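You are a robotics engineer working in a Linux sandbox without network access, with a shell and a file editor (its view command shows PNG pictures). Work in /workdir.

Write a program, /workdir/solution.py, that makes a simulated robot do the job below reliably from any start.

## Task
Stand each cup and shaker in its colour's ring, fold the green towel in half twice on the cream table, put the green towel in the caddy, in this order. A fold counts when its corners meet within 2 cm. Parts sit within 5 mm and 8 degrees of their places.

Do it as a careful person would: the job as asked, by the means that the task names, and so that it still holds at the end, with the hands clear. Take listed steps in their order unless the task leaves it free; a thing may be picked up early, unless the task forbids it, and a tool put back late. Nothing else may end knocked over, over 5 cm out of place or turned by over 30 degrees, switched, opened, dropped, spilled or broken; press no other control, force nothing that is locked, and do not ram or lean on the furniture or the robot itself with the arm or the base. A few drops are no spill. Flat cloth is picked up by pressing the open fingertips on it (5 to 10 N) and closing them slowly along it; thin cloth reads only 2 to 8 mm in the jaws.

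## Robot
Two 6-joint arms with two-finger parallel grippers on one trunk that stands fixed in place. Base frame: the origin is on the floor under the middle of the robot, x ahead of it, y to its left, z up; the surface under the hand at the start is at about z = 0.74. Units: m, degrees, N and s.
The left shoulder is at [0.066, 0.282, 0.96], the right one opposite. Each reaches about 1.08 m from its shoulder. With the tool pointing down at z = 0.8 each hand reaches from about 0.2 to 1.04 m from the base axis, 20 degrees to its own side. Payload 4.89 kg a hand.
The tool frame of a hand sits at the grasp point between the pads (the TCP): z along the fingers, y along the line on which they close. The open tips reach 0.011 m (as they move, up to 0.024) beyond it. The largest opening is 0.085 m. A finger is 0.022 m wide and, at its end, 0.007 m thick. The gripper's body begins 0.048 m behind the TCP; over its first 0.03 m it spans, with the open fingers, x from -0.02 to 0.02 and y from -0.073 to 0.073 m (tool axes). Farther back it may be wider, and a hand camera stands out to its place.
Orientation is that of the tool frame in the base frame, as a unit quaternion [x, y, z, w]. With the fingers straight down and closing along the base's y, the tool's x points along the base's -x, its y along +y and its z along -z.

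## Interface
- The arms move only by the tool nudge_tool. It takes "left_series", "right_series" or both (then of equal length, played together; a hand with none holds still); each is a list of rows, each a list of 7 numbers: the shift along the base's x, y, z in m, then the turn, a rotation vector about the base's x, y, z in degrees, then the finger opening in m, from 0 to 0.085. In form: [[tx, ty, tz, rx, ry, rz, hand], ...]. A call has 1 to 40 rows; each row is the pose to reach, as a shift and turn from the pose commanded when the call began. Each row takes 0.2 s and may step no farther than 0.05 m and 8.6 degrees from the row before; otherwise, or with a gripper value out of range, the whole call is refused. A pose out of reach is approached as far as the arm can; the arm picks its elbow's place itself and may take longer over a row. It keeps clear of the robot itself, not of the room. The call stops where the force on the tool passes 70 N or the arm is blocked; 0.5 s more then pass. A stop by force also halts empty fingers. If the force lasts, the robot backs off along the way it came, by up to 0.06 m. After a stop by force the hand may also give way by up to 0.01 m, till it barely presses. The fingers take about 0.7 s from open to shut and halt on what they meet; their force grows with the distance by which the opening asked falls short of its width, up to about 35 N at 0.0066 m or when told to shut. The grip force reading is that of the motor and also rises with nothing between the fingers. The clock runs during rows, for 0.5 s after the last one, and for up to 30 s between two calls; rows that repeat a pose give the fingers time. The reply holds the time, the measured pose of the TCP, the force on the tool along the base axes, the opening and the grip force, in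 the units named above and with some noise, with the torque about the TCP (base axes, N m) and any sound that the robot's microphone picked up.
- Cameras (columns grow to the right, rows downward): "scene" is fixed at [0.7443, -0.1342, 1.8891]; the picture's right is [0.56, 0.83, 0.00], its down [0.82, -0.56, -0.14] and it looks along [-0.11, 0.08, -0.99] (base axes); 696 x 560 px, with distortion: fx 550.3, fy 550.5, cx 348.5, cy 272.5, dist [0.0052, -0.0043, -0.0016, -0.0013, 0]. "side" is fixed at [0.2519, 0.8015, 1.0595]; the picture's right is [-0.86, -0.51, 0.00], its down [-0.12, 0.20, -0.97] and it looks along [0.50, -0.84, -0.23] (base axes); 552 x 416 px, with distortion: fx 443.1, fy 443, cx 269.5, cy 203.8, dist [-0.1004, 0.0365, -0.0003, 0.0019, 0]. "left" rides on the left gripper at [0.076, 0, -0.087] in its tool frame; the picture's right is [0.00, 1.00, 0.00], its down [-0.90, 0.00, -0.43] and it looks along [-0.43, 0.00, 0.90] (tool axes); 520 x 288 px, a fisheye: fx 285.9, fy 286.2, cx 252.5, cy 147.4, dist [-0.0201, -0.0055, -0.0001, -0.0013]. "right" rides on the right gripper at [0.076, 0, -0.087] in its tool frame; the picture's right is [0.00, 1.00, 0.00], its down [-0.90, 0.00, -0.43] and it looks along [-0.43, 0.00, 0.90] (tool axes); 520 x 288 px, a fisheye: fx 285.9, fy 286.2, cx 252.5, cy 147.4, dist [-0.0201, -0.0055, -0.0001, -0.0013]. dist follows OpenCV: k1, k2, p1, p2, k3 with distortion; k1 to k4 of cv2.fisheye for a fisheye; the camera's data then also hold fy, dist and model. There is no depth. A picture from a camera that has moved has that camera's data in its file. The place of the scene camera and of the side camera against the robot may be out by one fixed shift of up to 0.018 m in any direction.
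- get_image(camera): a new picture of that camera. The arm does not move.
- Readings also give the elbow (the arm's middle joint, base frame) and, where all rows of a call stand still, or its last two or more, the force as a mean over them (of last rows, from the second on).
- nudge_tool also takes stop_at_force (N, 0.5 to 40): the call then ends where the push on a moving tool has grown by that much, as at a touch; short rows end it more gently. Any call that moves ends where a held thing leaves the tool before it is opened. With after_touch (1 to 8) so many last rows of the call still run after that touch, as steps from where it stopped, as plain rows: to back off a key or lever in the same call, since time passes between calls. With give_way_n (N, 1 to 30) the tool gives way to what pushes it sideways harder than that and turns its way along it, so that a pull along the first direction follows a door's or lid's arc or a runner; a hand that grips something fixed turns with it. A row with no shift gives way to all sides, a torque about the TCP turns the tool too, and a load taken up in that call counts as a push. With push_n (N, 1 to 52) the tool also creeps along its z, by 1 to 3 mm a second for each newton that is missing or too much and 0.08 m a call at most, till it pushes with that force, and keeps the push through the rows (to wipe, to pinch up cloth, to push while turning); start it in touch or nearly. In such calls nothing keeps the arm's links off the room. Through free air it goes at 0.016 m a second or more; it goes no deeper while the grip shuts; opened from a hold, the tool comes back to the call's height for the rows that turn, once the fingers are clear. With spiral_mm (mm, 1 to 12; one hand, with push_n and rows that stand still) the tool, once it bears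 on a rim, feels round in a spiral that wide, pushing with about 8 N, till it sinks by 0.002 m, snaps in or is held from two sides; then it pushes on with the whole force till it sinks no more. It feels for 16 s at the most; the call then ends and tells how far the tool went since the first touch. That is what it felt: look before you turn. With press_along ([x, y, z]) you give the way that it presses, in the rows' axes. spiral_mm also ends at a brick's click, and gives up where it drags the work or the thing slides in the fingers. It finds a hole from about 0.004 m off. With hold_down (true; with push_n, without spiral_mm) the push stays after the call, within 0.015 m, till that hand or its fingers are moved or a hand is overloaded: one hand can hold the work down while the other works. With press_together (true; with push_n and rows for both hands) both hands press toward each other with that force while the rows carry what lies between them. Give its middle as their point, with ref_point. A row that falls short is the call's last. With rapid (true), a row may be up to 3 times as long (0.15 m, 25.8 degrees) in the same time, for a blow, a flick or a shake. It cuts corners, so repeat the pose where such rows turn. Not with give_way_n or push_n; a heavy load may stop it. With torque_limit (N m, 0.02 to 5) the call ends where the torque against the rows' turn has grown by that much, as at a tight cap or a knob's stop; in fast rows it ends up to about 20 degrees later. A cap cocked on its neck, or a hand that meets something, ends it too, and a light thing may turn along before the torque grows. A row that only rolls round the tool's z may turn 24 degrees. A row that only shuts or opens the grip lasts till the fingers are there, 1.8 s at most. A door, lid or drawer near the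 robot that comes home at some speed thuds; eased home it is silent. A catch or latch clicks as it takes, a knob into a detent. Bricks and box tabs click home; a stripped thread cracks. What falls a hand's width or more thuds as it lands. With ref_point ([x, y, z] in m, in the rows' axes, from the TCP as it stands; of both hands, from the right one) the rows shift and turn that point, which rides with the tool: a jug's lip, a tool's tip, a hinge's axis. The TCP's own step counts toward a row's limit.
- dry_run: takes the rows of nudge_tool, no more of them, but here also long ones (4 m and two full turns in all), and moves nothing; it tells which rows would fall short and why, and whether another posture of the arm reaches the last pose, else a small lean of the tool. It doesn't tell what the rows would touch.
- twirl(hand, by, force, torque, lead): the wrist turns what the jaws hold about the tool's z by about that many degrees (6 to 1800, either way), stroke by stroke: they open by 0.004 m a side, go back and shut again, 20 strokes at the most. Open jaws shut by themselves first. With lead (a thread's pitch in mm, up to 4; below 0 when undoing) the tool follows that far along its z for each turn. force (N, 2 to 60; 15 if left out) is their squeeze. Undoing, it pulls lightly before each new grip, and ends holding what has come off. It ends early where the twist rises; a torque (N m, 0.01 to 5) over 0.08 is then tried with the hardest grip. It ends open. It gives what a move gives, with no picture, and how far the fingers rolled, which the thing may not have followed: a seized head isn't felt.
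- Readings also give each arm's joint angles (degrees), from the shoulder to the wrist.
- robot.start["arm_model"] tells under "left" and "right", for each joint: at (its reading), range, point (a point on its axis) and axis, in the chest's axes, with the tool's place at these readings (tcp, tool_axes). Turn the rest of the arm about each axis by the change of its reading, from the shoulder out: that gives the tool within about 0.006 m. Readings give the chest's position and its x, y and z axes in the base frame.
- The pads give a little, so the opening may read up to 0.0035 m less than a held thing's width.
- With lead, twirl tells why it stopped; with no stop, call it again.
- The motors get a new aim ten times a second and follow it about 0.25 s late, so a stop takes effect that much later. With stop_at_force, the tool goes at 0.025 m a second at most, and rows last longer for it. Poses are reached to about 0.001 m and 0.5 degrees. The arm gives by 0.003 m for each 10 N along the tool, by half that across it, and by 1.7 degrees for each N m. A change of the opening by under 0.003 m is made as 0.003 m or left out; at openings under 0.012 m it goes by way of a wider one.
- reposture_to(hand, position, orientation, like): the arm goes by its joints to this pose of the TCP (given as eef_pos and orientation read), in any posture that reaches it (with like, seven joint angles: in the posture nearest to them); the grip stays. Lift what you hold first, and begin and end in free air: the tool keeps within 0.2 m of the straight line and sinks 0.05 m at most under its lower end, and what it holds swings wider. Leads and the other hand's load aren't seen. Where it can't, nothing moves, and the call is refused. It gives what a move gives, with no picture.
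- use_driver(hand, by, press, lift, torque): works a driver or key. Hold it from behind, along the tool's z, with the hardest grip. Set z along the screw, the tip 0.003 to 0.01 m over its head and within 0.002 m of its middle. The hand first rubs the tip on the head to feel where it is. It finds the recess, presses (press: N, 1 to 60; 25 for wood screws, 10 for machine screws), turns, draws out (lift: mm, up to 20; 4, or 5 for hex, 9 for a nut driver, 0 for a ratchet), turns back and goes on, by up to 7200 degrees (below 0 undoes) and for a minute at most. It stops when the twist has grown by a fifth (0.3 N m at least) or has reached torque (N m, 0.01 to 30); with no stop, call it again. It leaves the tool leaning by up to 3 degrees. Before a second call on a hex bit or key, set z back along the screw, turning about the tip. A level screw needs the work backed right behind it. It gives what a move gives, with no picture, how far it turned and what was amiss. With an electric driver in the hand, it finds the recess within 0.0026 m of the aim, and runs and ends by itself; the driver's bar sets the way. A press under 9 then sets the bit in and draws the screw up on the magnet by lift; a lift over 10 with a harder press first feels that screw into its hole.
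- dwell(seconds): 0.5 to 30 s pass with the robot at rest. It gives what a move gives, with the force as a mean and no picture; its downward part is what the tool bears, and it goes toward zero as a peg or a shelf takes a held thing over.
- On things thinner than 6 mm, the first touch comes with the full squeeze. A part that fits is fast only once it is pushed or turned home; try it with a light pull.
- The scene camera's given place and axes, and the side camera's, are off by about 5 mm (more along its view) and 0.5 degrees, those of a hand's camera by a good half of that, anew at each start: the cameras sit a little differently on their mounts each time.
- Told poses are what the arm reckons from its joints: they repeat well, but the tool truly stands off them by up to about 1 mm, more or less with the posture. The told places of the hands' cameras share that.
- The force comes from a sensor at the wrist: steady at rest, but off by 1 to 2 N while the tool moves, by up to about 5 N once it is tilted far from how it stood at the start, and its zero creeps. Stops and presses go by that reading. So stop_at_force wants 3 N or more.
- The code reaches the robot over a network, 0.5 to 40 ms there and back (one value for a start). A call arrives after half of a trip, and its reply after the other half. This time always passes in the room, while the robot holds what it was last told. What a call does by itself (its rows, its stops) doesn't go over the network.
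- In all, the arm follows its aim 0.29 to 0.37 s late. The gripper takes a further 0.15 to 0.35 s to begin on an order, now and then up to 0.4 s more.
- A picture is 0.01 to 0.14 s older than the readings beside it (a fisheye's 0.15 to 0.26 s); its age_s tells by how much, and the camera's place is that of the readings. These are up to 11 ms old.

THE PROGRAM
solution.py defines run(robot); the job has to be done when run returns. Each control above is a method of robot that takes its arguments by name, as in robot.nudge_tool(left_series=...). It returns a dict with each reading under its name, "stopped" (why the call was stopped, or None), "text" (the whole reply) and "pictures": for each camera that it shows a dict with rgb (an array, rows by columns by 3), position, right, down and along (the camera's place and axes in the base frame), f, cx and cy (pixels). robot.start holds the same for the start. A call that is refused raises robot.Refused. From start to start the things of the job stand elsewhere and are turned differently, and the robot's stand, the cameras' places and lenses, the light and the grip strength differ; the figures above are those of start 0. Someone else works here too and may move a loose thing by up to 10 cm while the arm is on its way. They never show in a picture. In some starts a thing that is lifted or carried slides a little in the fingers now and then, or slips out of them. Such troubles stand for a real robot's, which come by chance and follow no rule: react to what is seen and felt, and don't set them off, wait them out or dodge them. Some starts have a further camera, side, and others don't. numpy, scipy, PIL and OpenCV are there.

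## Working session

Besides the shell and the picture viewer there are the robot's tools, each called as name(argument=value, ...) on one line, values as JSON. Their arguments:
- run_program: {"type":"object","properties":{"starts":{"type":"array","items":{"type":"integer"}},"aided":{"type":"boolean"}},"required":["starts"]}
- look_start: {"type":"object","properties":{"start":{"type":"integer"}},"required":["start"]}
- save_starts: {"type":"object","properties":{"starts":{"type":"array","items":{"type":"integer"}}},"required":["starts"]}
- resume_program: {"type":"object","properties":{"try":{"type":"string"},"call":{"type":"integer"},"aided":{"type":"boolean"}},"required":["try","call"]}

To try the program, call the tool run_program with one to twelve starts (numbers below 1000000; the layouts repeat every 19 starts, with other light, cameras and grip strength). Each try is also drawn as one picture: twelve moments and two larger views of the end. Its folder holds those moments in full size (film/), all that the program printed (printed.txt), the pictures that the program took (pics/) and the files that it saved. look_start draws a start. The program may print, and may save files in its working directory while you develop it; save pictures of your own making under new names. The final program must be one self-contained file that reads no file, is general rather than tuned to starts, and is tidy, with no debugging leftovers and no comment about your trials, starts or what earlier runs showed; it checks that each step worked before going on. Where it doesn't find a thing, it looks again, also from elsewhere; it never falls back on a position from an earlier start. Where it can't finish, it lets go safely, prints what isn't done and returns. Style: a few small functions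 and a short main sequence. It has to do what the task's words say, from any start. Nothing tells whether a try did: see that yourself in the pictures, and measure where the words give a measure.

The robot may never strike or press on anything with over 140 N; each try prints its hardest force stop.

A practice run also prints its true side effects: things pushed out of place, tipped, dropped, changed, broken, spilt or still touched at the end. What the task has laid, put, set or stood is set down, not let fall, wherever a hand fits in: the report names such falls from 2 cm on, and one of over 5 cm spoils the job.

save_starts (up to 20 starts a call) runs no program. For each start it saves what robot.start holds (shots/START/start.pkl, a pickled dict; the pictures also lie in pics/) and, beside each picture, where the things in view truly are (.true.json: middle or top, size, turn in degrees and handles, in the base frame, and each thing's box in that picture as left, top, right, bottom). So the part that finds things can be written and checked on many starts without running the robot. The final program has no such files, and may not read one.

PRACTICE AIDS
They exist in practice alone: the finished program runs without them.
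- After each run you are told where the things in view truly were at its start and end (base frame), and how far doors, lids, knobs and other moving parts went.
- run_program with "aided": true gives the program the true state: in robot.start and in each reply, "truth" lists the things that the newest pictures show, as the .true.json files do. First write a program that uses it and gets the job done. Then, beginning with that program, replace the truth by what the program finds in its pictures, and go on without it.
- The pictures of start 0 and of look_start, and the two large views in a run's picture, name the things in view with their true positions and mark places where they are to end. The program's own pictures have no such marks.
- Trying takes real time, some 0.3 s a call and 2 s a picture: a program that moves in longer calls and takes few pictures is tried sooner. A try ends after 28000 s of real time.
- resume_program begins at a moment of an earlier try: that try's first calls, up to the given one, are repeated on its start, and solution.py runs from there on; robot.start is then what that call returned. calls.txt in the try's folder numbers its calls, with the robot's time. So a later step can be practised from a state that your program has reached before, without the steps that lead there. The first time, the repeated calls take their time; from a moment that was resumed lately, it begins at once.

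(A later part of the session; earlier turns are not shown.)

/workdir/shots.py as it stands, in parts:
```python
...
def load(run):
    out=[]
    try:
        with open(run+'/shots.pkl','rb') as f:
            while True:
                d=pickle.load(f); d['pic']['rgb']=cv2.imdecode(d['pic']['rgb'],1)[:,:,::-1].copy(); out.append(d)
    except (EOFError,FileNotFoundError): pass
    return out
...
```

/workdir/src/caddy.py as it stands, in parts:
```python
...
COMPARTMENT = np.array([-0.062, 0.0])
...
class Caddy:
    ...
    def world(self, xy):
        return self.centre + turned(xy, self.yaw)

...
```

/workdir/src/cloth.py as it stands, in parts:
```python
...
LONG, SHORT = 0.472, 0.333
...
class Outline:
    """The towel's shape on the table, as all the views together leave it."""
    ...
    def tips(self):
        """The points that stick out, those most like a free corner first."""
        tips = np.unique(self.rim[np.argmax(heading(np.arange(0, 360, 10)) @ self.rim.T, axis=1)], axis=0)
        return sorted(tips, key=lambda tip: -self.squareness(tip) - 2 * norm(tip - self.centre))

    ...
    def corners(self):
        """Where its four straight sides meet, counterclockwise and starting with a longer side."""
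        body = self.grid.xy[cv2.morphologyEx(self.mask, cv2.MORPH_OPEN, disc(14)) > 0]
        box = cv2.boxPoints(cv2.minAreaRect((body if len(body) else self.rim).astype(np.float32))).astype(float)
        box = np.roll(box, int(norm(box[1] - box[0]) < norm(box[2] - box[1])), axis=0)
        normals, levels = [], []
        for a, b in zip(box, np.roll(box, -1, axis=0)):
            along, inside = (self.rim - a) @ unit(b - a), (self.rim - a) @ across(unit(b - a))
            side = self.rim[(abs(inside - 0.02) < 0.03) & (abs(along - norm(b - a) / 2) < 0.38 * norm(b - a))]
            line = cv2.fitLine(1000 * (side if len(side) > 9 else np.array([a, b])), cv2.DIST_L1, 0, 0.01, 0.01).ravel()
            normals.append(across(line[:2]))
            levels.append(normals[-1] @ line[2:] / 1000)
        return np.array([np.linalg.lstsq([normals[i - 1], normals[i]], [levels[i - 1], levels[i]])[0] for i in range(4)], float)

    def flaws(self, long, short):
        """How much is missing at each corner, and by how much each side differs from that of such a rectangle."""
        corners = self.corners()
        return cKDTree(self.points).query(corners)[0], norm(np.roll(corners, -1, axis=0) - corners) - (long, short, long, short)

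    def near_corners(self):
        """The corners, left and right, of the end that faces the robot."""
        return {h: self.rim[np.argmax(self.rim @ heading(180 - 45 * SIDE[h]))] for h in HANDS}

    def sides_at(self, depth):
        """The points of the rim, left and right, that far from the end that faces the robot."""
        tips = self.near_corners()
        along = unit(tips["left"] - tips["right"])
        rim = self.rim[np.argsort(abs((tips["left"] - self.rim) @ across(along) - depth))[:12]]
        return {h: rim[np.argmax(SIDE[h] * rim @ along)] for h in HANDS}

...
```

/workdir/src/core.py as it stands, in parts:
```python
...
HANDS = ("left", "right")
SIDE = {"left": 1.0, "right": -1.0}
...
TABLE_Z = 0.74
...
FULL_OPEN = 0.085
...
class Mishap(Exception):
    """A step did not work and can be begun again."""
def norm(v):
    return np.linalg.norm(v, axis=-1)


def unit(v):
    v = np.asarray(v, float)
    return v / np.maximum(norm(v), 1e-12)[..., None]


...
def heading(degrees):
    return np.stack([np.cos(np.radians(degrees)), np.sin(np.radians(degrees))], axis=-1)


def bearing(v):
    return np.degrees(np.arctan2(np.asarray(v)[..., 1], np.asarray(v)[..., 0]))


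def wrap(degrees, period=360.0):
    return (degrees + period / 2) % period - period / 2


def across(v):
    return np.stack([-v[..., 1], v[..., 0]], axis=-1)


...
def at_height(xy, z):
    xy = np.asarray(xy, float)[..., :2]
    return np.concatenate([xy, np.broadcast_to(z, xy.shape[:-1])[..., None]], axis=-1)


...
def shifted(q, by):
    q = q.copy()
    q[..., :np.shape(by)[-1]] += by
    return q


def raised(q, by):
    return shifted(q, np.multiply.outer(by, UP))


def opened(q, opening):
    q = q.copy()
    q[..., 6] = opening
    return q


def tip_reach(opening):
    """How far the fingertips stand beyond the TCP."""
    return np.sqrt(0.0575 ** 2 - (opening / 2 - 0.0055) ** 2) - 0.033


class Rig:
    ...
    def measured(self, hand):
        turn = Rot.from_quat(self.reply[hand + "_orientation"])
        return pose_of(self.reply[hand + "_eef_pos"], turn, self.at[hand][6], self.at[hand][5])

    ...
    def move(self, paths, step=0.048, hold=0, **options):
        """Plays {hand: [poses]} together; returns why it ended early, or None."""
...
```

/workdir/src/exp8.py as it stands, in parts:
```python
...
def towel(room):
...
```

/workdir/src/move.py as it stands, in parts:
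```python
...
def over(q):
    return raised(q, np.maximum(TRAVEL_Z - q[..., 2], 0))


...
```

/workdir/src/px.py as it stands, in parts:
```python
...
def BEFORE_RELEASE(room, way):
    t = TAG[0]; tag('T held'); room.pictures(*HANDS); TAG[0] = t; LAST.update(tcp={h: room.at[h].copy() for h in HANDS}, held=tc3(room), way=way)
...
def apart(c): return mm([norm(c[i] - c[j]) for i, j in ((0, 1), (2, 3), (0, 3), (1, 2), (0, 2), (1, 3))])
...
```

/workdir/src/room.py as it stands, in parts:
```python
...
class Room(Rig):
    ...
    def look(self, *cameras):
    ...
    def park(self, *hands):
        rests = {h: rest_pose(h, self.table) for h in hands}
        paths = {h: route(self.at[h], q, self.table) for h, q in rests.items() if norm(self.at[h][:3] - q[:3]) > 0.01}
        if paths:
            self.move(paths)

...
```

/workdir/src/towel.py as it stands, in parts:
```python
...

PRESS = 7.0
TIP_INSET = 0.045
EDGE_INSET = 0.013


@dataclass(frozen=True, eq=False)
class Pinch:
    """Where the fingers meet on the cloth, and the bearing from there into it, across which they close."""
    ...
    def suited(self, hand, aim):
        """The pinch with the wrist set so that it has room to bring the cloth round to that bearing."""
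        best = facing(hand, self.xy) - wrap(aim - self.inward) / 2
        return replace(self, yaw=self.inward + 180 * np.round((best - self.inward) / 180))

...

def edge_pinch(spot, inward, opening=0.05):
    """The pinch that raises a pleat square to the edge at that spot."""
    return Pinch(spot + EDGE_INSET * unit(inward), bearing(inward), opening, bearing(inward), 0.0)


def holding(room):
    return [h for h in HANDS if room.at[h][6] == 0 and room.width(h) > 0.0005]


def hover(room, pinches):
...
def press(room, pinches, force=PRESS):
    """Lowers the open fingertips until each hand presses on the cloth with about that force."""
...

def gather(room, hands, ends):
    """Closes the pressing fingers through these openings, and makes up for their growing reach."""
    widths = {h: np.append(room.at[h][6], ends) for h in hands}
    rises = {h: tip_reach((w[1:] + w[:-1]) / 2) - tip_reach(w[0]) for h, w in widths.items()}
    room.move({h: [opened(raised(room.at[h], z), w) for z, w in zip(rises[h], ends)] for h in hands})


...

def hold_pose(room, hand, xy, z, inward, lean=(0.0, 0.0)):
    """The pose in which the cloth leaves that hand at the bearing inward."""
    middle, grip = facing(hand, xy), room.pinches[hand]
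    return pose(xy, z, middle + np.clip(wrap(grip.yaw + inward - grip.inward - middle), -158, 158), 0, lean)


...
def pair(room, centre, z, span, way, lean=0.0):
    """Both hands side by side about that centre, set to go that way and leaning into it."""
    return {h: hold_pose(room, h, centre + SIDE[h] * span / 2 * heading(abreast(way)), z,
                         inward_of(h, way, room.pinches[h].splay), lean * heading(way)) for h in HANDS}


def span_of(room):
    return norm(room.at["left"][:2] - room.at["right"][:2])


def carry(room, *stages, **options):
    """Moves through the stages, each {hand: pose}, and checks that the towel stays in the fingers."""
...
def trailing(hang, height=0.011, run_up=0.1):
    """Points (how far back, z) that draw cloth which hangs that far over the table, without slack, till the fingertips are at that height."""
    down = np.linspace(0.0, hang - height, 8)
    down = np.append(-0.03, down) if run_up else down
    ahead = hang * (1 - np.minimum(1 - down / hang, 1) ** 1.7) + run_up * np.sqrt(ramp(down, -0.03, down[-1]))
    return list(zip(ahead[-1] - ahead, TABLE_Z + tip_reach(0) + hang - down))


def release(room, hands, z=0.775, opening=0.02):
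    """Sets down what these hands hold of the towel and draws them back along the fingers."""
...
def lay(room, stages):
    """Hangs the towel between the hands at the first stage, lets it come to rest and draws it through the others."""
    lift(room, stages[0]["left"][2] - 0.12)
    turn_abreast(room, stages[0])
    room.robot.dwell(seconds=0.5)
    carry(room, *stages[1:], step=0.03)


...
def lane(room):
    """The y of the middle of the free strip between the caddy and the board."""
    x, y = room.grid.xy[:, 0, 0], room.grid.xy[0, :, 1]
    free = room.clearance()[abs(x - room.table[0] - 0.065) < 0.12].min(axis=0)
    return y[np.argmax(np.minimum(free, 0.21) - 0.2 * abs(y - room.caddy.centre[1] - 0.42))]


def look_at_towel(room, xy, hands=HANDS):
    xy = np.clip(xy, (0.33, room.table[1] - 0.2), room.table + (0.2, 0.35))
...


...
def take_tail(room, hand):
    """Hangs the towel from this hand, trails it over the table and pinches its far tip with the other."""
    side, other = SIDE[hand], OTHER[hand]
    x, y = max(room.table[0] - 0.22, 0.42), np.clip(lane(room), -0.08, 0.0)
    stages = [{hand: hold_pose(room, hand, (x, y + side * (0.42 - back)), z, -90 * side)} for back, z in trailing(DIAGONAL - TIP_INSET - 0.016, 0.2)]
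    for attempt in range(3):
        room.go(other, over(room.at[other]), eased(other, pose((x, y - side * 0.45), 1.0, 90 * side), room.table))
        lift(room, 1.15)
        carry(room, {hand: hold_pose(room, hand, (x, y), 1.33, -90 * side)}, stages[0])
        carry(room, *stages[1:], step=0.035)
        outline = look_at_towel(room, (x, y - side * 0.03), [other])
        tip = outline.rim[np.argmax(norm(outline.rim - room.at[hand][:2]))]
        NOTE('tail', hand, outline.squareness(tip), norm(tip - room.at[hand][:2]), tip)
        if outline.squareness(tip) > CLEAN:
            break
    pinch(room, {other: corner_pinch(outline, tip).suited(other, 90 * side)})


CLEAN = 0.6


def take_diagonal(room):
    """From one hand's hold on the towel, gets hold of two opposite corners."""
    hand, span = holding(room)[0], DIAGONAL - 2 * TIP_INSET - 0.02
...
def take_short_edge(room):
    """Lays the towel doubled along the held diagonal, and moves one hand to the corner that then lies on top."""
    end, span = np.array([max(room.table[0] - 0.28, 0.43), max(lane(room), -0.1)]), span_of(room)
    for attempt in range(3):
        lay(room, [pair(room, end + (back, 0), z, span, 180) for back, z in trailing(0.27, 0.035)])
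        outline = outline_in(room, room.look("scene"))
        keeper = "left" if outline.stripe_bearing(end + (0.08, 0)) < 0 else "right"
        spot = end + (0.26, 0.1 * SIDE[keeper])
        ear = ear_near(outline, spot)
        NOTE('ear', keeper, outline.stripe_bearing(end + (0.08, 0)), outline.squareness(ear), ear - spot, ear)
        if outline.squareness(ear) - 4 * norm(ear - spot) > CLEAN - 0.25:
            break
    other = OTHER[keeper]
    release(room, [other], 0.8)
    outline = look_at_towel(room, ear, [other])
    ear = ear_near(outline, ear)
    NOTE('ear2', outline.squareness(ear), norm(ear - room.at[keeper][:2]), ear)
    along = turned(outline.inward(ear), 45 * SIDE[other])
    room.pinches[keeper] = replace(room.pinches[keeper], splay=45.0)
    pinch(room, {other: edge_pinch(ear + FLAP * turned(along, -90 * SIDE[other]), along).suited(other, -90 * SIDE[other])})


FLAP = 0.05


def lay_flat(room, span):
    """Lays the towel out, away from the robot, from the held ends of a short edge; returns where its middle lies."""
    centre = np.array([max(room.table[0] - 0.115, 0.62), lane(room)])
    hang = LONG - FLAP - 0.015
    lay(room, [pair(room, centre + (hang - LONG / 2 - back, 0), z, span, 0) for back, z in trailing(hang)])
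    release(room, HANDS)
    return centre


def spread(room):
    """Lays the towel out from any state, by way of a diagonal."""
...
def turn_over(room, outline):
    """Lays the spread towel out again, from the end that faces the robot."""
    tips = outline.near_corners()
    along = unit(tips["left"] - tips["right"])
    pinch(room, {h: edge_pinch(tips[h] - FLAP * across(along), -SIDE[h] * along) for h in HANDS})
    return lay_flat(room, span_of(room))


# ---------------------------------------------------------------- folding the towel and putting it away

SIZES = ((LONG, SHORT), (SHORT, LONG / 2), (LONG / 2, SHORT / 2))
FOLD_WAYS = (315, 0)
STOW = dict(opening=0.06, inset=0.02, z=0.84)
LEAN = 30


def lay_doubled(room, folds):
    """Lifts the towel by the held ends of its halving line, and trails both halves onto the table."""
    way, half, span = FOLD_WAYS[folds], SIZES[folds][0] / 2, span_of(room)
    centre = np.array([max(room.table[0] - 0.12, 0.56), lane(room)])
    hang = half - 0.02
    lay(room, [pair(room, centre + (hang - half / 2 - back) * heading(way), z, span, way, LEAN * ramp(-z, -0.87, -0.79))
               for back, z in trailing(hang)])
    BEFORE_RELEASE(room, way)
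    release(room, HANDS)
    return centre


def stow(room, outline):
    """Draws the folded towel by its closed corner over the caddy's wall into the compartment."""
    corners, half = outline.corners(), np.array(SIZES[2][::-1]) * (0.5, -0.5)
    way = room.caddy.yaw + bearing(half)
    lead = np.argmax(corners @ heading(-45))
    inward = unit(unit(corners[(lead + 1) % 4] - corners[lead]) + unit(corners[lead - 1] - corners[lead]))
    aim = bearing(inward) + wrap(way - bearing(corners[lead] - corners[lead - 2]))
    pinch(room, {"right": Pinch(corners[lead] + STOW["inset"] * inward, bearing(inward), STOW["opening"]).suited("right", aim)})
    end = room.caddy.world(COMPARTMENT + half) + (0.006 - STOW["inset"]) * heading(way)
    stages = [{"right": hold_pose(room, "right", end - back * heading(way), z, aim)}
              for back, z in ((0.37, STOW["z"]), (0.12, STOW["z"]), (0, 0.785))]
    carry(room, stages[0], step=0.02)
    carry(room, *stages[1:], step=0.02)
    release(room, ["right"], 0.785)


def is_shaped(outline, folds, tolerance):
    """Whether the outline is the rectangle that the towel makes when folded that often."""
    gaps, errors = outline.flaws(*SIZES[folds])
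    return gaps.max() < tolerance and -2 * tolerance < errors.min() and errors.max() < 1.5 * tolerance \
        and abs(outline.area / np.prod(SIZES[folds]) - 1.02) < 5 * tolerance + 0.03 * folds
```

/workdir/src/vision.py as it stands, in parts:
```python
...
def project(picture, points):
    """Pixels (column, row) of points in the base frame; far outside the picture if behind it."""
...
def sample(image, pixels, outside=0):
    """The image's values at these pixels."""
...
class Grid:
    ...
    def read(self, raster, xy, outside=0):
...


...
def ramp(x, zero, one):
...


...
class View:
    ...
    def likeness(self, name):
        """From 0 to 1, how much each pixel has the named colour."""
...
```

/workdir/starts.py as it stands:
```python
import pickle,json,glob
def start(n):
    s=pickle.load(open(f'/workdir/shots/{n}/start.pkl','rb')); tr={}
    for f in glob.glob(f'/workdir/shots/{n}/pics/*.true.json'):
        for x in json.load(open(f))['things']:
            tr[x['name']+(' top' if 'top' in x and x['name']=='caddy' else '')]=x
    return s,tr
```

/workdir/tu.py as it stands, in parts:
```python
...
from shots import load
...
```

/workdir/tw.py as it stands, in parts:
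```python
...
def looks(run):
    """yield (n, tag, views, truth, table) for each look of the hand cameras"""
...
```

```bash
cd /workdir && cat src/vision.py src/room.py src/caddy.py
```

```text
# ---------------------------------------------------------------- cameras

def project(picture, points):
    """Pixels (column, row) of points in the base frame; far outside the picture if behind it."""
    d = np.asarray(points, float) - picture["position"]
    x, y, z = (d @ np.asarray(picture[axis], float) for axis in ("right", "down", "along"))
    k = [*picture.get("dist", ()), 0, 0, 0, 0, 0]
    if picture.get("model") == "fisheye":
        r = np.maximum(np.hypot(x, y), 1e-9)
        t = np.arctan2(r, z)
        s = t * (1 + t**2 * (k[0] + t**2 * (k[1] + t**2 * (k[2] + t**2 * k[3])))) / r
        u, v, seen = x * s, y * s, t < 1.3
    else:
        x, y = x / np.maximum(z, 1e-6), y / np.maximum(z, 1e-6)
        r2 = np.minimum(x * x + y * y, 2.0)
        s = 1 + r2 * (k[0] + r2 * (k[1] + r2 * k[4]))
        u = x * s + 2 * k[2] * x * y + k[3] * (r2 + 2 * x * x)
        v = y * s + k[2] * (r2 + 2 * y * y) + 2 * k[3] * x * y
        seen = r2 < 2.0
    pixels = np.stack([picture["cx"] + picture["f"] * u,
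                       picture["cy"] + picture.get("fy", picture["f"]) * v], axis=-1)
    return np.where(seen[..., None], pixels, -1e4)


def sample(image, pixels, outside=0):
    """The image's values at these pixels."""
    flat = np.asarray(pixels, np.float32).reshape(-1, 2)
    padded = np.zeros((-(-len(flat) // 1024) * 1024, 2), np.float32)
    padded[:len(flat)] = flat
    out = cv2.remap(image, padded.reshape(-1, 1024, 2), None, cv2.INTER_LINEAR,
                    borderMode=cv2.BORDER_CONSTANT, borderValue=(outside,) * 4)
    return out.reshape(len(padded), -1)[:len(flat)].reshape(np.shape(pixels)[:-1] + image.shape[2:])


class Grid:
    """A level raster over the table; its rows run along x and its columns along y."""

    def __init__(self, centre, half, cell):
        self.cell = cell
        count = np.round(2 * np.broadcast_to(half, 2) / cell).astype(int) + 1
        self.origin = np.asarray(centre, float)[:2] - (count - 1) * cell / 2
        self.xy = self.origin + np.moveaxis(np.indices(count), 0, -1) * cell

    def view(self, picture, image, z, outside=0):
        return sample(image, project(picture, at_height(self.xy, z)), outside)

    def read(self, raster, xy, outside=0):
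        return sample(raster.astype(np.float32), ((np.asarray(xy) - self.origin) / self.cell)[..., ::-1], outside)


def log_colour(rgb):
    """Red against green, blue against green and lightness, as logarithms."""
    r, g, b = np.moveaxis(np.log(np.asarray(rgb, np.float32) + 4), -1, 0)
    return np.stack([r - g, b - g, (r + g + b) / 3], axis=-1)


def ramp(x, zero, one):
    return np.clip((x - zero) / (one - zero), 0, 1)


def table_colours(pictures, table):
    """How the bare cream table looks to each camera; it serves as the white balance."""
    grid = Grid(table, TABLE_HALF - 0.03, 0.008)

    def usual(camera, where):
        rgb = grid.view(pictures[camera], pictures[camera]["rgb"], TABLE_Z)
        seen = log_colour(rgb[where & (rgb.min(axis=-1) > 45) & (rgb.max(axis=-1) < 254)])
        if len(seen) < 20:
            return np.array([0.11, -0.2, 5.4])
        few = seen[::len(seen) // 300 + 1]
        alike = norm((few[:, None] - few) * (1, 1, 0.15)) < 0.05
        return np.median(few[alike[np.argmax(alike.sum(axis=1))]], axis=0)

    above = log_colour(grid.view(pictures["scene"], pictures["scene"]["rgb"], TABLE_Z))
    bare = ndimage.binary_erosion(norm((above - usual("scene", True)) * (1, 1, 0.15)) < 0.12, iterations=2)
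    return {camera: usual(camera, bare) for camera in ("scene", *HANDS)}


CREAM = np.array([0.05, -0.12, 0.0])
WOOD = np.array([0.16, -0.27])
HUES = {"red": (-3, 12, 0.25), "orange": (-40, 19, 0.4), "yellow": (-77, 12, 0.4),
        "green": (-140, 26, 0.3), "blue": (132, 28, 0.2), "purple": (76, 30, 0.14)}


class View:
    """A picture with its colours balanced, its edges marked and the robot's fingers blanked out."""

    def __init__(self, picture, white, hands=()):
        self.picture = picture
        rgb = picture["rgb"].astype(np.float32)
        self.colour = (log_colour(cv2.GaussianBlur(rgb, (0, 0), 0.8)) - white + CREAM).astype(np.float32)
        self.clear = np.ones(rgb.shape[:2], np.float32)
        self.clear = self.without([block for q in hands for block in finger_blocks(q)]).clear
        smooth = cv2.GaussianBlur(rgb, (0, 0), 0.9)
        dx, dy = (cv2.Sobel(smooth, -1, *order) / 8 for order in ((1, 0), (0, 1)))
        power = dot(dx, dx) + dot(dy, dy)
        scale = np.sqrt(power + 1e-6) * (2 * cv2.GaussianBlur(np.sqrt(power), (0, 0), 3) + 3)
        self.edges = np.dstack([dot(dx, dx) - dot(dy, dy), 2 * dot(dx, dy)]) * (self.clear / scale)[..., None]
        self.soft_edges = 2 * cv2.GaussianBlur(self.edges, (0, 0), 2.0)
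        self.likenesses = {}

    def without(self, blocks):
        """The view with these convex blocks of points blanked out."""
        view = copy(self)
        view.clear, view.likenesses = self.clear.copy(), {}
        for block in blocks:
            pixels = project(self.picture, block)
            if (pixels[:, 0] > -1e3).sum() > 2:
                outline = cv2.convexHull(np.round(pixels[pixels[:, 0] > -1e3]).astype(np.int32))
                cv2.fillConvexPoly(view.clear, outline, 0)
                cv2.polylines(view.clear, [outline], True, 0, 4)
        return view

    def likeness(self, name):
        """From 0 to 1, how much each pixel has the named colour."""
        if name not in self.likenesses:
            strength, light = norm(self.colour[..., :2]), self.colour[..., 2]
            greener, bluer = (dot(self.colour[..., :2] - CREAM[:2], heading(a)) for a in (-158, 112))
            if name == "white":
                like = ramp(norm(self.colour[..., :2] - CREAM[:2] / 2), 0.28, 0.14) * ramp(light, -1.4, -0.9)
            elif name == "outlined":
                edges = self.edges * (ramp(norm(self.edges), 0.2, 0.35) * self.clear)[..., None]
                like = cv2.GaussianBlur(norm(edges), (0, 0), 14) - norm(cv2.GaussianBlur(edges, (0, 0), 14))
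            elif name == "paint":
                like = cv2.GaussianBlur(ramp(norm(self.colour[..., :2] - WOOD), 0.1, 0.35), (0, 0), 1.5)
            elif name == "wood":
                like = ramp(norm(self.colour[..., :2] - WOOD), 0.16, 0.08)
            elif name == "board":
                like = ramp(greener, 0.1, 0.2) * ramp(bluer, 0.09, 0.13) * ramp(bluer, 0.3, 0.24)
            elif name == "towel":
                like = ramp(greener, 0.1, 0.3) * ramp(bluer, 0.13, 0.08) * ramp(bluer, -0.3, -0.2)
            elif name == "black":
                like = ramp(strength, 0.32, 0.2) * ramp(light, -0.7, -1.1)
            else:
                hue, spread, least = HUES[name]
                like = ramp(abs(wrap(bearing(self.colour) - hue)), 1.5 * spread, 0.7 * spread)
                like *= ramp(strength, least, least + 0.16)
            self.likenesses[name] = like.astype(np.float32)
        return self.likenesses[name]


def finger_blocks(q):
    """Corner points of convex blocks that cover both fingers of a hand."""
    half, tip = q[6] / 2, tip_reach(q[6])
    sections = [(0.012, half, half + 0.009, tip + 0.001), (0.012, half, half + 0.016, tip - 0.036),
                (0.017, half - 0.002, half + 0.028, tip - 0.044), (0.021, 0.0, 0.075, -0.08)]
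    return [q[:3] + rotation(q).apply([(sx * x, side * y, z) for x, *ys, z in pair for y in ys for sx in (-1, 1)])
            for side in (-1, 1) for pair in zip(sections, sections[1:])]


def normals_of(curves):
    """Unit normals of curves of pixels that run along the second last axis."""
    return across(unit(np.gradient(curves, axis=-2)))


def edge_strength(view, pixels, normals, soft=False):
    x, y = normals[..., 0], normals[..., 1]
    return dot(sample(view.soft_edges if soft else view.edges, pixels), np.stack([x * x - y * y, 2 * x * y], axis=-1))


def align(outlines, views, spread, reaches, strength=edge_strength):
    """Fits a model to the edges in the views, from its parameters at zero, which may vary by about spread.

    outlines(parameters, view) gives curves of pixels and which of their points can be seen.
    Returns the parameters and the share of those points that lie on an edge.
    """
    x, spread = np.zeros(len(spread)), np.asarray(spread, float)
    for reach in reaches:
        found, steps = [], np.arange(-reach, reach + 0.1, 0.25)
        for view in views:
            curves, shown = outlines(x * spread, view)
            shown = shown & (sample(view.clear, curves) > 0.9)
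            points, normals = curves[shown], normals_of(curves)[shown]
            if shown.any():
                profile = strength(view, points[:, None] + steps[:, None] * normals[:, None], normals[:, None])
                peak = np.argmax(profile * (1 - 0.4 * (steps / reach) ** 2), axis=1)
                near = np.maximum(profile, 0) ** 4 * (abs(steps - steps[peak, None]) < 1.1) + 1e-12
                offset = (near @ steps) / near.sum(axis=1)
                weight = ramp(profile.max(axis=1), 0.12, 0.4)
                found.append((view, shown, points + offset[:, None] * normals, normals, weight))
        if not found:
            return x * spread, 0.0

        def misses(x):
            return np.concatenate([dot(outlines(x * spread, view)[0][shown] - points, normals)
                                   for view, shown, points, normals, _ in found])

        weights = np.concatenate([f[-1] for f in found])
        slopes = np.column_stack([misses(x + 0.01 * e) - misses(x) for e in np.eye(len(x))]) / 0.01
        miss, change = misses(x), np.zeros(len(x))
        for soft in reach * np.array([1.0, 0.6, 0.4, 0.3, 0.3]):
            w = 0.5 * weights / (1 + ((miss + slopes @ change) / soft) ** 2)
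            change = -np.linalg.solve(slopes.T @ (w[:, None] * slopes) + np.eye(len(x)), slopes.T @ (w * miss) + x)
        x = x + change
    return x * spread, float(np.mean(weights * (abs(misses(x)) < 1.3)))


AXES = ("right", "down", "along")


def mounted(picture, q, mount):
    """The picture with its camera placed by the hand's pose and the mount (place and axes in the tool frame)."""
    place, *axes = rotation(q).apply(mount)
    return dict(picture, position=q[:3] + place, **dict(zip(AXES, axes)))


def find_mount(pictures, poses):
    """How a hand's camera truly sits, from where its pictures show the open pads."""
    told = rotation(poses[0]).inv().apply([pictures[0]["position"] - poses[0][:3], *(pictures[0][a] for a in AXES)])
    half, tip = FULL_OPEN / 2, tip_reach(FULL_OPEN) - 0.0007
    corners = np.array([(-0.0102, half + 0.0003, tip - 0.03), (-0.0102, half, tip),
                        (0.0102, half, tip), (0.0102, half + 0.007, tip)])
    pad = np.linspace(corners[:-1], corners[1:], 18, axis=1)[:, 2:-2]
    pads = DOWN.apply(np.concatenate([pad, pad * (1, -1, 1)]).reshape(-1, 3)).reshape(6, -1, 3)

    def mount(x):
        return np.vstack([told[0] + x[:3], Rot.from_rotvec(x[3:]).apply(told[1:])])

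    def outlines(x, view):
        return project(mounted(view.picture, pose((0, 0), 0), mount(x)), pads), np.ones(pads.shape[:2], bool)

    views = [View(picture, np.zeros(3)) for picture in pictures]
    error, quality = max((align(outlines, views, [0.003] * 6, (reach, 0.7 * reach, 6, 4, 2, 2)) for reach in (22, 14, 8)),
                         key=lambda fit: fit[1])
    return mount(error) if quality > 0.7 else told


def find_table(picture):
    """The middle of the table, from the steps in brightness at its four edges."""
    grid = Grid((0.65, 0.0), (0.7, 1.0), 0.004)
    top = grid.view(picture, np.log(picture["rgb"].astype(np.float32).mean(axis=2) + 10), TABLE_Z, np.nan)
    centre = []
    for axis, half in enumerate(TABLE_HALF):
        lines = np.moveaxis(top, axis, 0)
        rise = np.nan_to_num(np.clip(lines[2:] - lines[:-2], -0.2, 0.2)).sum(axis=1)
        span = round(2 * half / grid.cell)
        centre.append(grid.origin[axis] + (np.argmax(rise[:-span] - rise[span:]) + 1) * grid.cell + half)
    return np.array(centre)


# ---------------------------------------------------------------- what is where

class Room(Rig):
    """The robot with its cameras calibrated, and what is known about the things on the table."""

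    def __init__(self, robot):
        super().__init__(robot)
        pictures = robot.start["pictures"]
        self.table = find_table(pictures["scene"])
        self.white = table_colours(pictures, self.table)
        self.mount = {h: find_mount([pictures[h]], [self.measured(h)]) for h in HANDS}
        self.grid = Grid(self.table, TABLE_HALF + 0.02, 0.005)
        self.board = self.towel = np.zeros(self.grid.xy.shape[:2], bool)
        self.caddy = self.rings = None
        self.loose, self.placed, self.pinches = {}, set(), {}

    def look(self, *cameras):
        views = []
        for camera, picture in zip(cameras, self.pictures(*cameras)):
            hands = {h: opened(self.measured(h), min(self.width(h), FULL_OPEN)) for h in HANDS}
            if camera in HANDS:
                picture = mounted(picture, hands[camera], self.mount[camera])
            views.append(View(picture, self.white[camera], hands.values()))
        return views

    def travel(self, hand, goal):
        if self.go(hand, *route(self.at[hand], goal, self.table)):
            raise Mishap("the arm was stopped on its way")

    def park(self, *hands):
        rests = {h: rest_pose(h, self.table) for h in hands}
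        paths = {h: route(self.at[h], q, self.table) for h, q in rests.items() if norm(self.at[h][:3] - q[:3]) > 0.01}
        if paths:
            self.move(paths)

    def overview(self):
        self.park(*HANDS)
        views = self.look("scene")
        self.note_flat_things(views)
        return views

    def note_flat_things(self, views):
        """Keeps track of where the towel and the board lie."""
        seen = sum(self.grid.view(view.picture, view.clear, TABLE_Z) for view in views) > 0.99
        teal = overhead(self.grid, views, lambda view: view.likeness("board") * view.clear, TABLE_Z + 0.008) > 0.45
        self.towel = towel_mask(self.grid, views, TABLE_Z + 0.005)
        self.board = np.where(seen & ~self.towel, ndimage.binary_opening(teal, iterations=3), self.board)

    def seated(self, piece):
        """The piece standing in its ring."""
        return piece.resting(self.caddy.world(RINGS[self.rings[piece.name]]), UP, CADDY_FLOOR)

    def note(self, piece):
        self.forget(piece)
        if piece.tilt < 8 and norm((piece.centre - self.seated(piece).centre) * (1, 1, 0.5)) < 0.006:
            self.placed.add(piece.name)
        else:
            self.loose[piece.name] = piece

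    def forget(self, piece):
        self.loose.pop(piece.name, None)
        self.placed.discard(piece.name)

    def missing(self):
        return [piece for piece in PIECES if piece.name not in self.loose and piece.name not in self.placed]

    def others(self, piece=None):
        known = [*self.loose.values(), *(self.seated(p) for p in PIECES if p.name in self.placed)]
        return [other for other in known if piece is None or other.name != piece.name]

    def clouds(self, piece=None):
        """What a hand has to keep clear of while it handles that piece, and by how much."""
        others = [other.cloud() for other in self.others(piece)]
        return [(cKDTree(self.caddy.cloud()), 0.004)] + ([(cKDTree(np.vstack(others)), 0.012)] if others else [])

    def in_caddy(self, xy):
        return (abs(turned(xy - self.caddy.centre, -self.caddy.yaw)) < CADDY_HALF).all(axis=-1)

    def clearance(self, taken=False):
        """For each cell of the grid, how far it lies inside the free part of the table."""
        taken = taken | self.board | self.in_caddy(self.grid.xy) | (abs(self.grid.xy - self.table) > TABLE_HALF).any(axis=-1)
        return (ndimage.distance_transform_edt(~taken) - ndimage.distance_transform_edt(taken)) * self.grid.cell


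def look_around(room, spot, distance=0.28, yaws=(-90, 0, 90)):
    """Views of that spot from several sides, by the nearer hand."""
    hand = "left" if spot[1] > room.table[1] else "right"
    room.park(OTHER[hand])
    views = []
    for yaw in sorted(yaws, key=lambda yaw: yaw * np.sign(room.at[hand][5] + 1e-3), reverse=True):
        q = view_pose(hand, at_height(spot, TABLE_Z + 0.025), distance, yaw, room.table)
        if q is not None and not room.go(hand, *route(room.at[hand], q, room.table)):
            views += room.look(hand)
    return views


def locate_caddy(room):
    """Finds the caddy in the overview and measures it from near by."""
    for distance in (0.25, 0.3, 0.2):
        rough = find_caddy(room.overview(), Grid(room.table, TABLE_HALF, 0.004), np.arange(-180, 180, 6))
        views = look_around(room, rough.world(RINGS.mean(axis=0)), distance, [0])
        if views:
            room.caddy = find_caddy(views, Grid(rough.centre, 0.3, 0.004), rough.yaw + np.arange(-9, 10, 3))
            room.caddy, agreement = room.caddy.fitted([views[0].without([p.cloud() for p in room.others()])])
            if agreement > 0.6:
                room.rings = room.rings or room.caddy.ring_numbers(views[0])
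                return
    raise Failed("the caddy's rings were not found")


def search_spots(room, hint):
    """Where to look for missing pieces: near the hint, where the overview shows their colours, then everywhere."""
    if hint is not None:
        yield hint
    views = room.overview()
    area = ~room.towel & ~room.in_caddy(room.grid.xy) & (abs(room.grid.xy - room.table) < TABLE_HALF - 0.02).all(axis=-1)
    spots = [spot for p in room.missing() if p.colour in HUES for spot in likely_spots(p.colour, views, room.grid, area, 1)]
    if spots:
        yield from [np.median(spots, axis=0), *spots]
    yield from (room.table + (x, y) for y in (0.42, 0.14, -0.14, -0.42) for x in (-0.22, 0.0, 0.22))


def locate_pieces(room, hint):
    """Looks until it is known where every cup and shaker is."""
    visited = []
    for spot in search_spots(room, hint) if room.missing() else ():
        if any(norm(spot - other) < 0.06 for other in visited):
            continue
        visited.append(spot)
        views = look_around(room, spot)
        low, high = np.maximum(spot - 0.25, room.table - TABLE_HALF), np.minimum(spot + 0.25, room.table + TABLE_HALF)
        for piece in room.missing() if views else ():
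            score, found = find_piece(piece, views, Grid((low + high) / 2, (high - low) / 2, 0.005), room.others())
            if score > 0.25:
                room.note(found)
        if not room.missing():
            return
    if room.missing():
        raise Failed("not found: " + ", ".join(piece.name for piece in room.missing()))


# ---------------------------------------------------------------- the caddy

CADDY_HALF = np.array([0.18, 0.155])
CADDY_FLOOR, PLATE_Z, CADDY_TOP = 0.746, 0.77, 0.776
COMPARTMENT = np.array([-0.062, 0.0])
RINGS = np.array([(x, y) for x in (0.1398, 0.0757) for y in (0.105, 0.035, -0.035, -0.105)])
RING_KINDS = ["cup"] * 4 + ["shaker"] * 4
RING_INNER, RING_OUTER = np.repeat([0.029, 0.0175], 4), np.repeat([0.0344, 0.0224], 4)


@dataclass(frozen=True, eq=False)
class Caddy:
    """The caddy's place; its own x runs from the compartment to the plate with the rings."""
    centre: np.ndarray
    yaw: float

    def world(self, xy):
        return self.centre + turned(xy, self.yaw)

    def circles(self, radii):
        return at_height(self.world(RINGS[:, None] + radii[:, None, None] * heading(np.arange(0, 361, 10))), PLATE_Z)

    def cloud(self):
        xy = Grid((0, 0), CADDY_HALF, 0.005).xy.reshape(-1, 2)
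        wall = (abs(xy) > CADDY_HALF - 0.007).any(axis=1)
        return at_height(self.world(xy), np.where(wall, CADDY_TOP, PLATE_Z))[wall | (xy[:, 0] > 0.048)]

    def fitted(self, views):
        """The caddy moved onto the rings in the views, and the share of their rims that agree."""
        def place(x):
            return Caddy(self.centre + x[:2], self.yaw + x[2])

        def outlines(x, view, radii):
            curves = project(view.picture, np.concatenate([place(x).circles(r) for r in radii]))
            return curves, np.ones(curves.shape[:2], bool)

        rough = align(lambda x, view: outlines(x, view, [(RING_INNER + RING_OUTER) / 2]), views, (0.004, 0.004, 1.0),
                      (9, 6, 4), lambda view, pixels, _: sample(view.likeness("paint"), pixels))[0]
        fine, agreement = align(lambda x, view: outlines(rough + x, view, [RING_OUTER]), views, (0.002, 0.002, 0.5), (3, 2, 2))
        return place(rough + fine), agreement

    def ring_numbers(self, view):
        """Which ring has the colour of each piece."""
        colours = np.median(sample(view.colour, project(view.picture, self.circles((RING_INNER + RING_OUTER) / 2))), axis=1)
        strength, light = norm(colours[:, :2]), colours[:, 2]
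        misfits = [abs(wrap(bearing(colours) - HUES[p.colour][0])) / 90 - strength if p.colour in HUES
                   else strength + (light if p.colour == "black" else -light) for p in PIECES]
        other_kind = np.array([[p.kind != kind for kind in RING_KINDS] for p in PIECES])
        return dict(zip((p.name for p in PIECES), linear_sum_assignment(np.array(misfits) + 100 * other_kind)[1]))


def find_caddy(views, grid, yaws):
    """The best place on the grid for a wooden box with painted rings."""
    wood = overhead(grid, views, lambda view: view.likeness("wood") * view.clear, PLATE_Z)
    paint = overhead(grid, views, lambda view: view.likeness("paint") * view.clear, PLATE_Z)
    paint = cv2.morphologyEx(paint, cv2.MORPH_TOPHAT, disc(0.036 / grid.cell))
    around, found = Grid((0, 0), 0.28, grid.cell).xy, []
    for yaw in yaws:
        xy = turned(around, -yaw)
        off_ring = abs(norm(xy[:, :, None] - RINGS) - (RING_INNER + RING_OUTER) / 2).min(axis=-1)
        beyond = (abs(xy) - CADDY_HALF).max(axis=-1)
        box, rings = (beyond < 0) - 0.5 * (beyond < 0.03), 8.0 * (off_ring < 0.004)
        score = sum(cv2.filter2D(image, -1, template, borderType=cv2.BORDER_CONSTANT) for image, template in ((wood, box), (paint, rings)))
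        found.append((score.max(), Caddy(grid.xy.reshape(-1, 2)[np.argmax(score)], yaw)))
    return max(found, key=lambda f: f[0])[1]
```

```bash
cd /workdir && cp src/towel.py src/towel_v4.py && cp src/cloth.py src/cloth_v4.py && python3 - <<'EOF'
import re
s=open('src/cloth.py').read()
i=s.index("    def sides_at(self, depth):")
s=s[:i]+'''    def long_sides(self):
        """The longer sides, left and right, each as its near and its far corner."""
        sides = sorted(self.corners().reshape(2, 2, 2), key=lambda side: -side[:, 1].sum())
        return {h: side[np.argsort(side[:, 0])] for h, side in zip(HANDS, sides)}


def reach_along_edge(view, spot, inward, ahead):
    """How far the towel lies on the table behind that spot of its edge, and how far ahead of it."""
    steps = np.arange(-1.0, 1.0, 0.004)[:, None] * ahead
    points = at_height(spot + steps[:, None] + np.arange(0.012, 0.04, 0.003)[:, None] * inward, TABLE_Z + 0.003)
    green = sample(view.likeness("towel") * view.clear, project(view.picture, points)).mean(axis=1) > 0.45
    return norm(steps[green][[0, -1]]) if green.any() else np.zeros(2)
'''
open('src/cloth.py','w').write(s)

s=open('src/towel.py').read()
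s=s.replace('''PRESS = 7.0
TIP_INSET = 0.045
EDGE_INSET = 0.013
''','''PRESS = 7.0
TIP_INSET = 0.042
EDGE_INSET = 0.014
FLAP = 0.05
CLEAN_TIP = 0.6
''').replace('\n\nCLEAN = 0.6\n\n','\n').replace('\n\nFLAP = 0.05\n\n\ndef lay_flat','\n\ndef lay_flat').replace('> CLEAN:','> CLEAN_TIP:').replace('> CLEAN - 0.25','> CLEAN_TIP - 0.25')
s=s.replace('opening=0.05):\n    """The pinch that raises','opening=0.048):\n    """The pinch that raises')
i=s.index("def gather(room"); j=s.index("def hold_pose")
s=s[:i]+'''def nip(room, pinches):
    """Presses the open fingertips on the towel, closes them slowly along it as their reach grows, and lifts a little."""
    press(room, pinches)
    ends = np.append(np.linspace(max(p.opening for p in pinches.values()), 0.013, 5)[1:], 0)
    widths = {h: np.append(p.opening, ends) for h, p in pinches.items()}
    rises = {h: tip_reach((w[1:] + w[:-1]) / 2) - tip_reach(w[0]) for h, w in widths.items()}
    room.move({h: [opened(raised(room.at[h], z), w) for z, w in zip(rises[h], ends)] for h in pinches})
    room.move({h: [raised(room.at[h], 0.015)] for h in pinches}, step=0.02)


def pinch(room, pinches):
    """Gets hold of the towel with each of {hand: Pinch}."""
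    hover(room, pinches)
    for _ in range(3):
        nip(room, pinches)
        pinches = {h: replace(p, xy=p.xy + 0.006 * heading(p.inward), opening=min(p.opening + 0.01, FULL_OPEN))
                   for h, p in pinches.items() if h not in holding(room)}
        if not pinches:
            return
    raise Mishap("the towel was not caught")


'''+s[j:]
s=s.replace('''    tips = outline.near_corners()
    along = unit(tips["left"] - tips["right"])
    pinch(room, {h: edge_pinch(tips[h] - FLAP''','''    tips = outline.near_corners()
    if norm(tips["left"] - tips["right"]) < 0.7 * SHORT:
        raise Mishap("the towel lies in a heap")
    along = unit(tips["left"] - tips["right"])
    pinch(room, {h: edge_pinch(tips[h] - FLAP''')
i=s.index("# ---------------------------------------------------------------- folding the towel")
s=s[:i]+'''# ---------------------------------------------------------------- folding the towel and putting it away

SIZES = ((LONG, SHORT), (SHORT, LONG / 2), (LONG / 2, SHORT / 2))
FOLD_WAYS = (315, 0)
FOLD_LEANS = [30, 50]
FOLD_OPENINGS = [0.048, 0.048]


def is_shaped(outline, folds, tolerance, flap=0.0):
    """Whether the outline is the rectangle that the towel makes when folded that often, but for a flap turned over at one end."""
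    gaps, errors = outline.flaws(*SIZES[folds])
    return gaps.max() < tolerance and errors.max() < tolerance and (errors + (flap, 0, flap, 0)).min() > -tolerance


def checked(room, spot, folds):
    outline = look_at_towel(room, spot)
    if not is_shaped(outline, folds, 0.012):
        raise Mishap("the towel's corners do not meet")
    return outline


def lift_by_middle(room, outline, folds):
    """Pinches both ends of the halving line and lifts them a little; sets them down again unless both halves follow evenly."""
    half, sides = SIZES[folds][0] / 2, outline.long_sides()
    spots = {h: (near + far) / 2 if folds else near + half * unit(far - near) for h, (near, far) in sides.items()}
    along = unit(spots["left"] - spots["right"])
    pinches = {h: edge_pinch(spots[h], -SIDE[h] * along, FOLD_OPENINGS[folds]) for h in HANDS}
    hover(room, pinches)
    nip(room, pinches)
    room.move({h: [raised(room.at[h], half / 3 - 0.015)] for h in HANDS}, step=0.02)
    drawn = np.array([norm(sides[h] - spots[h]) - reach_along_edge(view, spots[h], -SIDE[h] * along, -half * across(along))
                      for h, view in zip(HANDS, room.look(*HANDS))])
    if EVEN(room, folds, drawn, sides, spots, np.ptp(drawn, axis=1).max() < 0.011 and drawn.min() > 0.025
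            and len(holding(room)) == 2 and max(map(room.width, HANDS)) < 0.008):
        return True
    release(room, HANDS)
    return False


def smooth(room, outline):
    """Presses a hand on each half of the doubled towel and draws them apart."""
    near, far = outline.long_sides()["right"]
    outward = {h: SIDE[h] * unit(far - near) for h in HANDS}
    spots = {h: edge_pinch(outline.centre + 0.1 * outward[h], -outward[h], FULL_OPEN) for h in HANDS}
    hover(room, spots)
    press(room, spots, 4.0)
    room.move({h: [shifted(room.at[h], 0.06 * outward[h])] for h in HANDS}, step=0.005, push_n=4.0)
    room.at = {h: room.measured(h) for h in HANDS}


def lay_doubled(room, folds):
    """Lifts the towel by the held ends of its halving line, and trails both halves onto the table."""
    way, half, span = FOLD_WAYS[folds], SIZES[folds][0] / 2, span_of(room)
    centre = np.array([max(room.table[0] - 0.12, 0.56) - 0.08 * folds, lane(room)])
    hang = half - 0.015
    lay(room, [pair(room, centre + (hang - half / 2 - back) * heading(way), z, span, way, FOLD_LEANS[folds] * ramp(z, 0.88, 0.79))
               for back, z in trailing(hang)])
    BEFORE_RELEASE(room, way)
    release(room, HANDS)
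    return checked(room, centre, folds + 1)


def fold_once(room):
    spot = turn_over(room, look_at_towel(room, spread(room)))
    for _ in range(6):
        outline = look_at_towel(room, spot)
        if not is_shaped(outline, 0, 0.014, 1.3 * FLAP):
            spot = turn_over(room, outline)
        elif lift_by_middle(room, outline, 0):
            return lay_doubled(room, 0)
    raise Mishap("the towel does not come to lie flat")


def fold_again(room, outline):
    for _ in range(4):
        if lift_by_middle(room, outline, 1):
            return lay_doubled(room, 1)
        smooth(room, outline)
        outline = checked(room, outline.centre, 1)
    raise Mishap("the doubled towel was not caught in its middle")


def stow(room, outline):
    """Draws the folded towel by its closed corner over the caddy's wall into the compartment."""
    corners, half, inset = outline.corners(), np.array(SIZES[2][::-1]) * (0.5, -0.5), 0.02
    way = room.caddy.yaw + bearing(half)
    lead = np.argmax(corners @ heading(-45))
    inward = unit(unit(corners[(lead + 1) % 4] - corners[lead]) + unit(corners[lead - 1] - corners[lead]))
    aim = bearing(inward) + wrap(way - bearing(corners[lead] - corners[lead - 2]))
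    room.park("left")
    pinch(room, {"right": Pinch(corners[lead] + inset * inward, bearing(inward), 0.06).suited("right", aim)})
    end = room.caddy.world(COMPARTMENT + half) + (0.006 - inset) * heading(way)
    carry(room, *({"right": hold_pose(room, "right", end - back * heading(way), z, aim)}
                  for back, z in ((0.37, 0.84), (0.12, 0.84), (0, 0.785))), step=0.02)
    release(room, ["right"], 0.785)


def let_go_of_towel(room):
    """Sets down whatever the hands hold of the towel, in the middle of the table."""
    held = holding(room)
    if held:
        by = np.array([max(room.table[0] - 0.15, 0.5), lane(room)]) - np.mean([room.at[h][:2] for h in held], axis=0)
        room.move({h: [over(room.at[h]), shifted(over(room.at[h]), by)] for h in held})
        release(room, held, 0.8)
'''
open('src/towel.py','w').write(s)
EOF
cat > t_reach.py <<'EOF'
from tw import *
def mm(x): return np.round(1e3*np.asarray(x)).astype(int).tolist()
for run in sorted(glob.glob('runs/026_start*')):
    D={d['n']:d for d in load(run)}; k=0; o=None
    for n,tag,cams,views,tr,T in looks(run):
        if tag=='T look':
            o=Outline(views(),T); c0=np.array(tr['green towel']['own_corners'])[:,:2]
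            if o.area>0.12:
                S=o.long_sides(); out=[]
                for h in HANDS:
                    j=np.argmin(norm(c0-S[h][0])); out.append(mm(S[h][0]-c0[j]))
                print(run[-7:],n,'near corner error',out)
        if tag in('T stage1',) and o.area<0.1:
            V=dict(zip(cams,views())); S=o.long_sides(); spots={h:S[h].mean(0) for h in HANDS}; along=unit(spots['left']-spots['right']); u=-across(along)
            c=np.array(tr['green towel']['own_corners'])[:,:2]
            r={h:reach_along_edge(V[h],spots[h],-SIDE[h]*along,SHORT/2*u) for h in HANDS}
            print(run[-7:],n,'seen',{h:mm(r[h]) for h in HANDS},'true left',mm(np.sort((c-spots['left'])@u)))
EOF
python3 t_reach.py
```

```text
_start0 69 near corner error [[-4, 3], [3, 8]]
_start0 86 near corner error [[-2, -3], [2, 1]]
_start0 208 seen {'left': [135, 129], 'right': [48, 138]} true left [-133, -130, 112, 132]
_start1 67 near corner error [[-3, 0], [2, 4]]
_start1 83 near corner error [[0, -1], [5, 0]]
_start1 205 seen {'left': [127, 121], 'right': [131, 121]} true left [-125, -125, 120, 121]
start10 68 near corner error [[4, 1], [2, 4]]
start10 84 near corner error [[6, 2], [3, -5]]
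start10 101 near corner error [[3, -2], [3, 6]]
start10 222 seen {'left': [133, 130], 'right': [142, 109]} true left [-131, -119, 125, 131]
start12 69 near corner error [[0, -2], [-1, -3]]
start12 86 near corner error [[7, -5], [4, -6]]
start12 210 seen {'left': [131, 133], 'right': [129, 127]} true left [-129, -123, 119, 138]
start14 70 near corner error [[-1, 38], [3, 2]]
start14 87 near corner error [[1, 15], [-1, -5]]
start14 103 near corner error [[2, 0], [2, -2]]
start14 223 seen {'left': [131, 137], 'right': [131, 137]} true left [-131, -114, 128, 136]
start16 76 near corner error [[-2, 16], [4, 2]]
start16 92 near corner error [[2, -1], [4, -1]]
start16 214 seen {'left': [127, 133], 'right': [129, 121]} true left [-130, -128, 132, 134]
_start2 70 near corner error [[-9, 33], [6, 2]]
_start2 87 near corner error [[-6, -1], [4, -3]]
_start5 68 near corner error [[-3, 4], [5, 2]]
_start5 85 near corner error [[0, -1], [8, -5]]
_start5 208 seen {'left': [135, 127], 'right': [117, 121]} true left [-135, -133, 121, 129]
_start6 69 near corner error [[5, 3], [-2, 6]]
_start6 85 near corner error [[3, -4], [1, -3]]
_start6 204 seen {'left': [116, 118], 'right': [120, 126]} true left [-117, -113, 114, 116]
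_start7 99 near corner error [[1, 1], [0, 2]]
_start8 68 near corner error [[-2, 3], [1, 2]]
_start8 85 near corner error [[3, -4], [1, -2]]
_start9 69 near corner error [[0, 2], [-2, 3]]
_start9 85 near corner error [[3, -1], [-3, -1]]
_start9 205 seen {'left': [117, 115], 'right': [117, 122]} true left [-117, -116, 116, 116]
```

```bash
cd /workdir && python3 - <<'EOF'
s=open('src/cloth.py').read()
s=s.replace("levels.append(normals[-1] @ line[2:] / 1000)","levels.append(normals[-1] @ line[2:] / 1000 - np.sign(normals[-1] @ (self.centre - a)) * self.grid.cell / 2)")
s=s.replace('''    green = sample(view.likeness("towel") * view.clear, project(view.picture, points)).mean(axis=1) > 0.45''','''    green = np.quantile(sample(view.likeness("towel") * view.clear, project(view.picture, points)), 0.7, axis=1) > 0.5''')
open('src/cloth.py','w').write(s)
EOF
cat > t_mid.py <<'EOF'
from tw import *
def mm(x): return np.round(1e3*np.asarray(x),1).tolist()
def stripe(self, spot, inward):
        offsets = np.arange(-0.025, 0.0251, 0.001)
        spots = spot + offsets[:, None, None] * across(inward) + np.arange(0.01, 0.05, 0.002)[:, None] * inward
        pale = 1 - self.grid.read(self.green, spots).mean(axis=1)
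        return spot + np.average(offsets, weights=np.maximum(pale - (pale.max() + pale.min()) / 2, 0) + 1e-9) * across(inward)
for run in sorted(glob.glob('runs/026_start*')):
    L=[x for x in looks(run) if x[1]=='T look']
    for n,tag,cams,views,tr,T in L[1:]:
        o=Outline(views(),T)
        if o.area>0.125:
            S=o.long_sides(); u=unit(sum(f-n_ for n_,f in S.values())); A={h:S[h][0]+LONG/2*unit(S[h][1]-S[h][0]) for h in HANDS}
            m=np.mean([A[h]@u for h in HANDS]); st={h:stripe(o,A[h],-SIDE[h]*across(u))@u for h in HANDS}
            print(run[-7:],n,'per side',mm([st[h]-A[h]@u for h in HANDS]),'rigid',mm([st[h]-m for h in HANDS]))
EOF
python3 t_mid.py; python3 t_reach.py | grep seen
```

```text
_start0 86 per side [7.1, 4.3] rigid [3.3, 8.0]
_start1 83 per side [5.6, 3.9] rigid [3.7, 5.8]
start10 84 per side [1.5, 2.5] rigid [0.7, 3.2]
start10 101 per side [-3.7, -4.8] rigid [-3.7, -4.8]
start12 86 per side [0.7, 1.6] rigid [0.8, 1.5]
start14 87 per side [7.8, 2.1] rigid [-2.4, 12.3]
start14 103 per side [-4.2, -3.3] rigid [-4.3, -3.2]
start16 92 per side [6.0, 4.8] rigid [3.3, 7.5]
_start2 87 per side [9.5, 2.7] rigid [4.9, 7.3]
_start5 85 per side [8.2, -0.4] rigid [1.4, 6.4]
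_start6 85 per side [2.4, 5.4] rigid [5.4, 2.4]
_start7 99 per side [-4.7, -4.8] rigid [-3.7, -5.9]
_start8 85 per side [2.6, 4.9] rigid [2.6, 4.9]
_start9 85 per side [3.2, 8.2] rigid [5.7, 5.7]
_start0 208 seen {'left': [135, 129], 'right': [118, 140]} true left [-133, -130, 112, 132]
_start1 205 seen {'left': [127, 121], 'right': [131, 122]} true left [-125, -125, 120, 121]
start10 222 seen {'left': [134, 131], 'right': [143, 110]} true left [-131, -119, 125, 131]
start12 210 seen {'left': [132, 135], 'right': [130, 127]} true left [-129, -123, 119, 138]
start14 223 seen {'left': [132, 137], 'right': [133, 140]} true left [-131, -114, 128, 136]
start16 214 seen {'left': [128, 133], 'right': [129, 121]} true left [-130, -128, 132, 134]
_start5 208 seen {'left': [135, 127], 'right': [118, 128]} true left [-135, -133, 121, 129]
_start6 204 seen {'left': [117, 119], 'right': [121, 127]} true left [-117, -113, 114, 116]
_start9 205 seen {'left': [117, 115], 'right': [117, 124]} true left [-117, -116, 116, 116]
```

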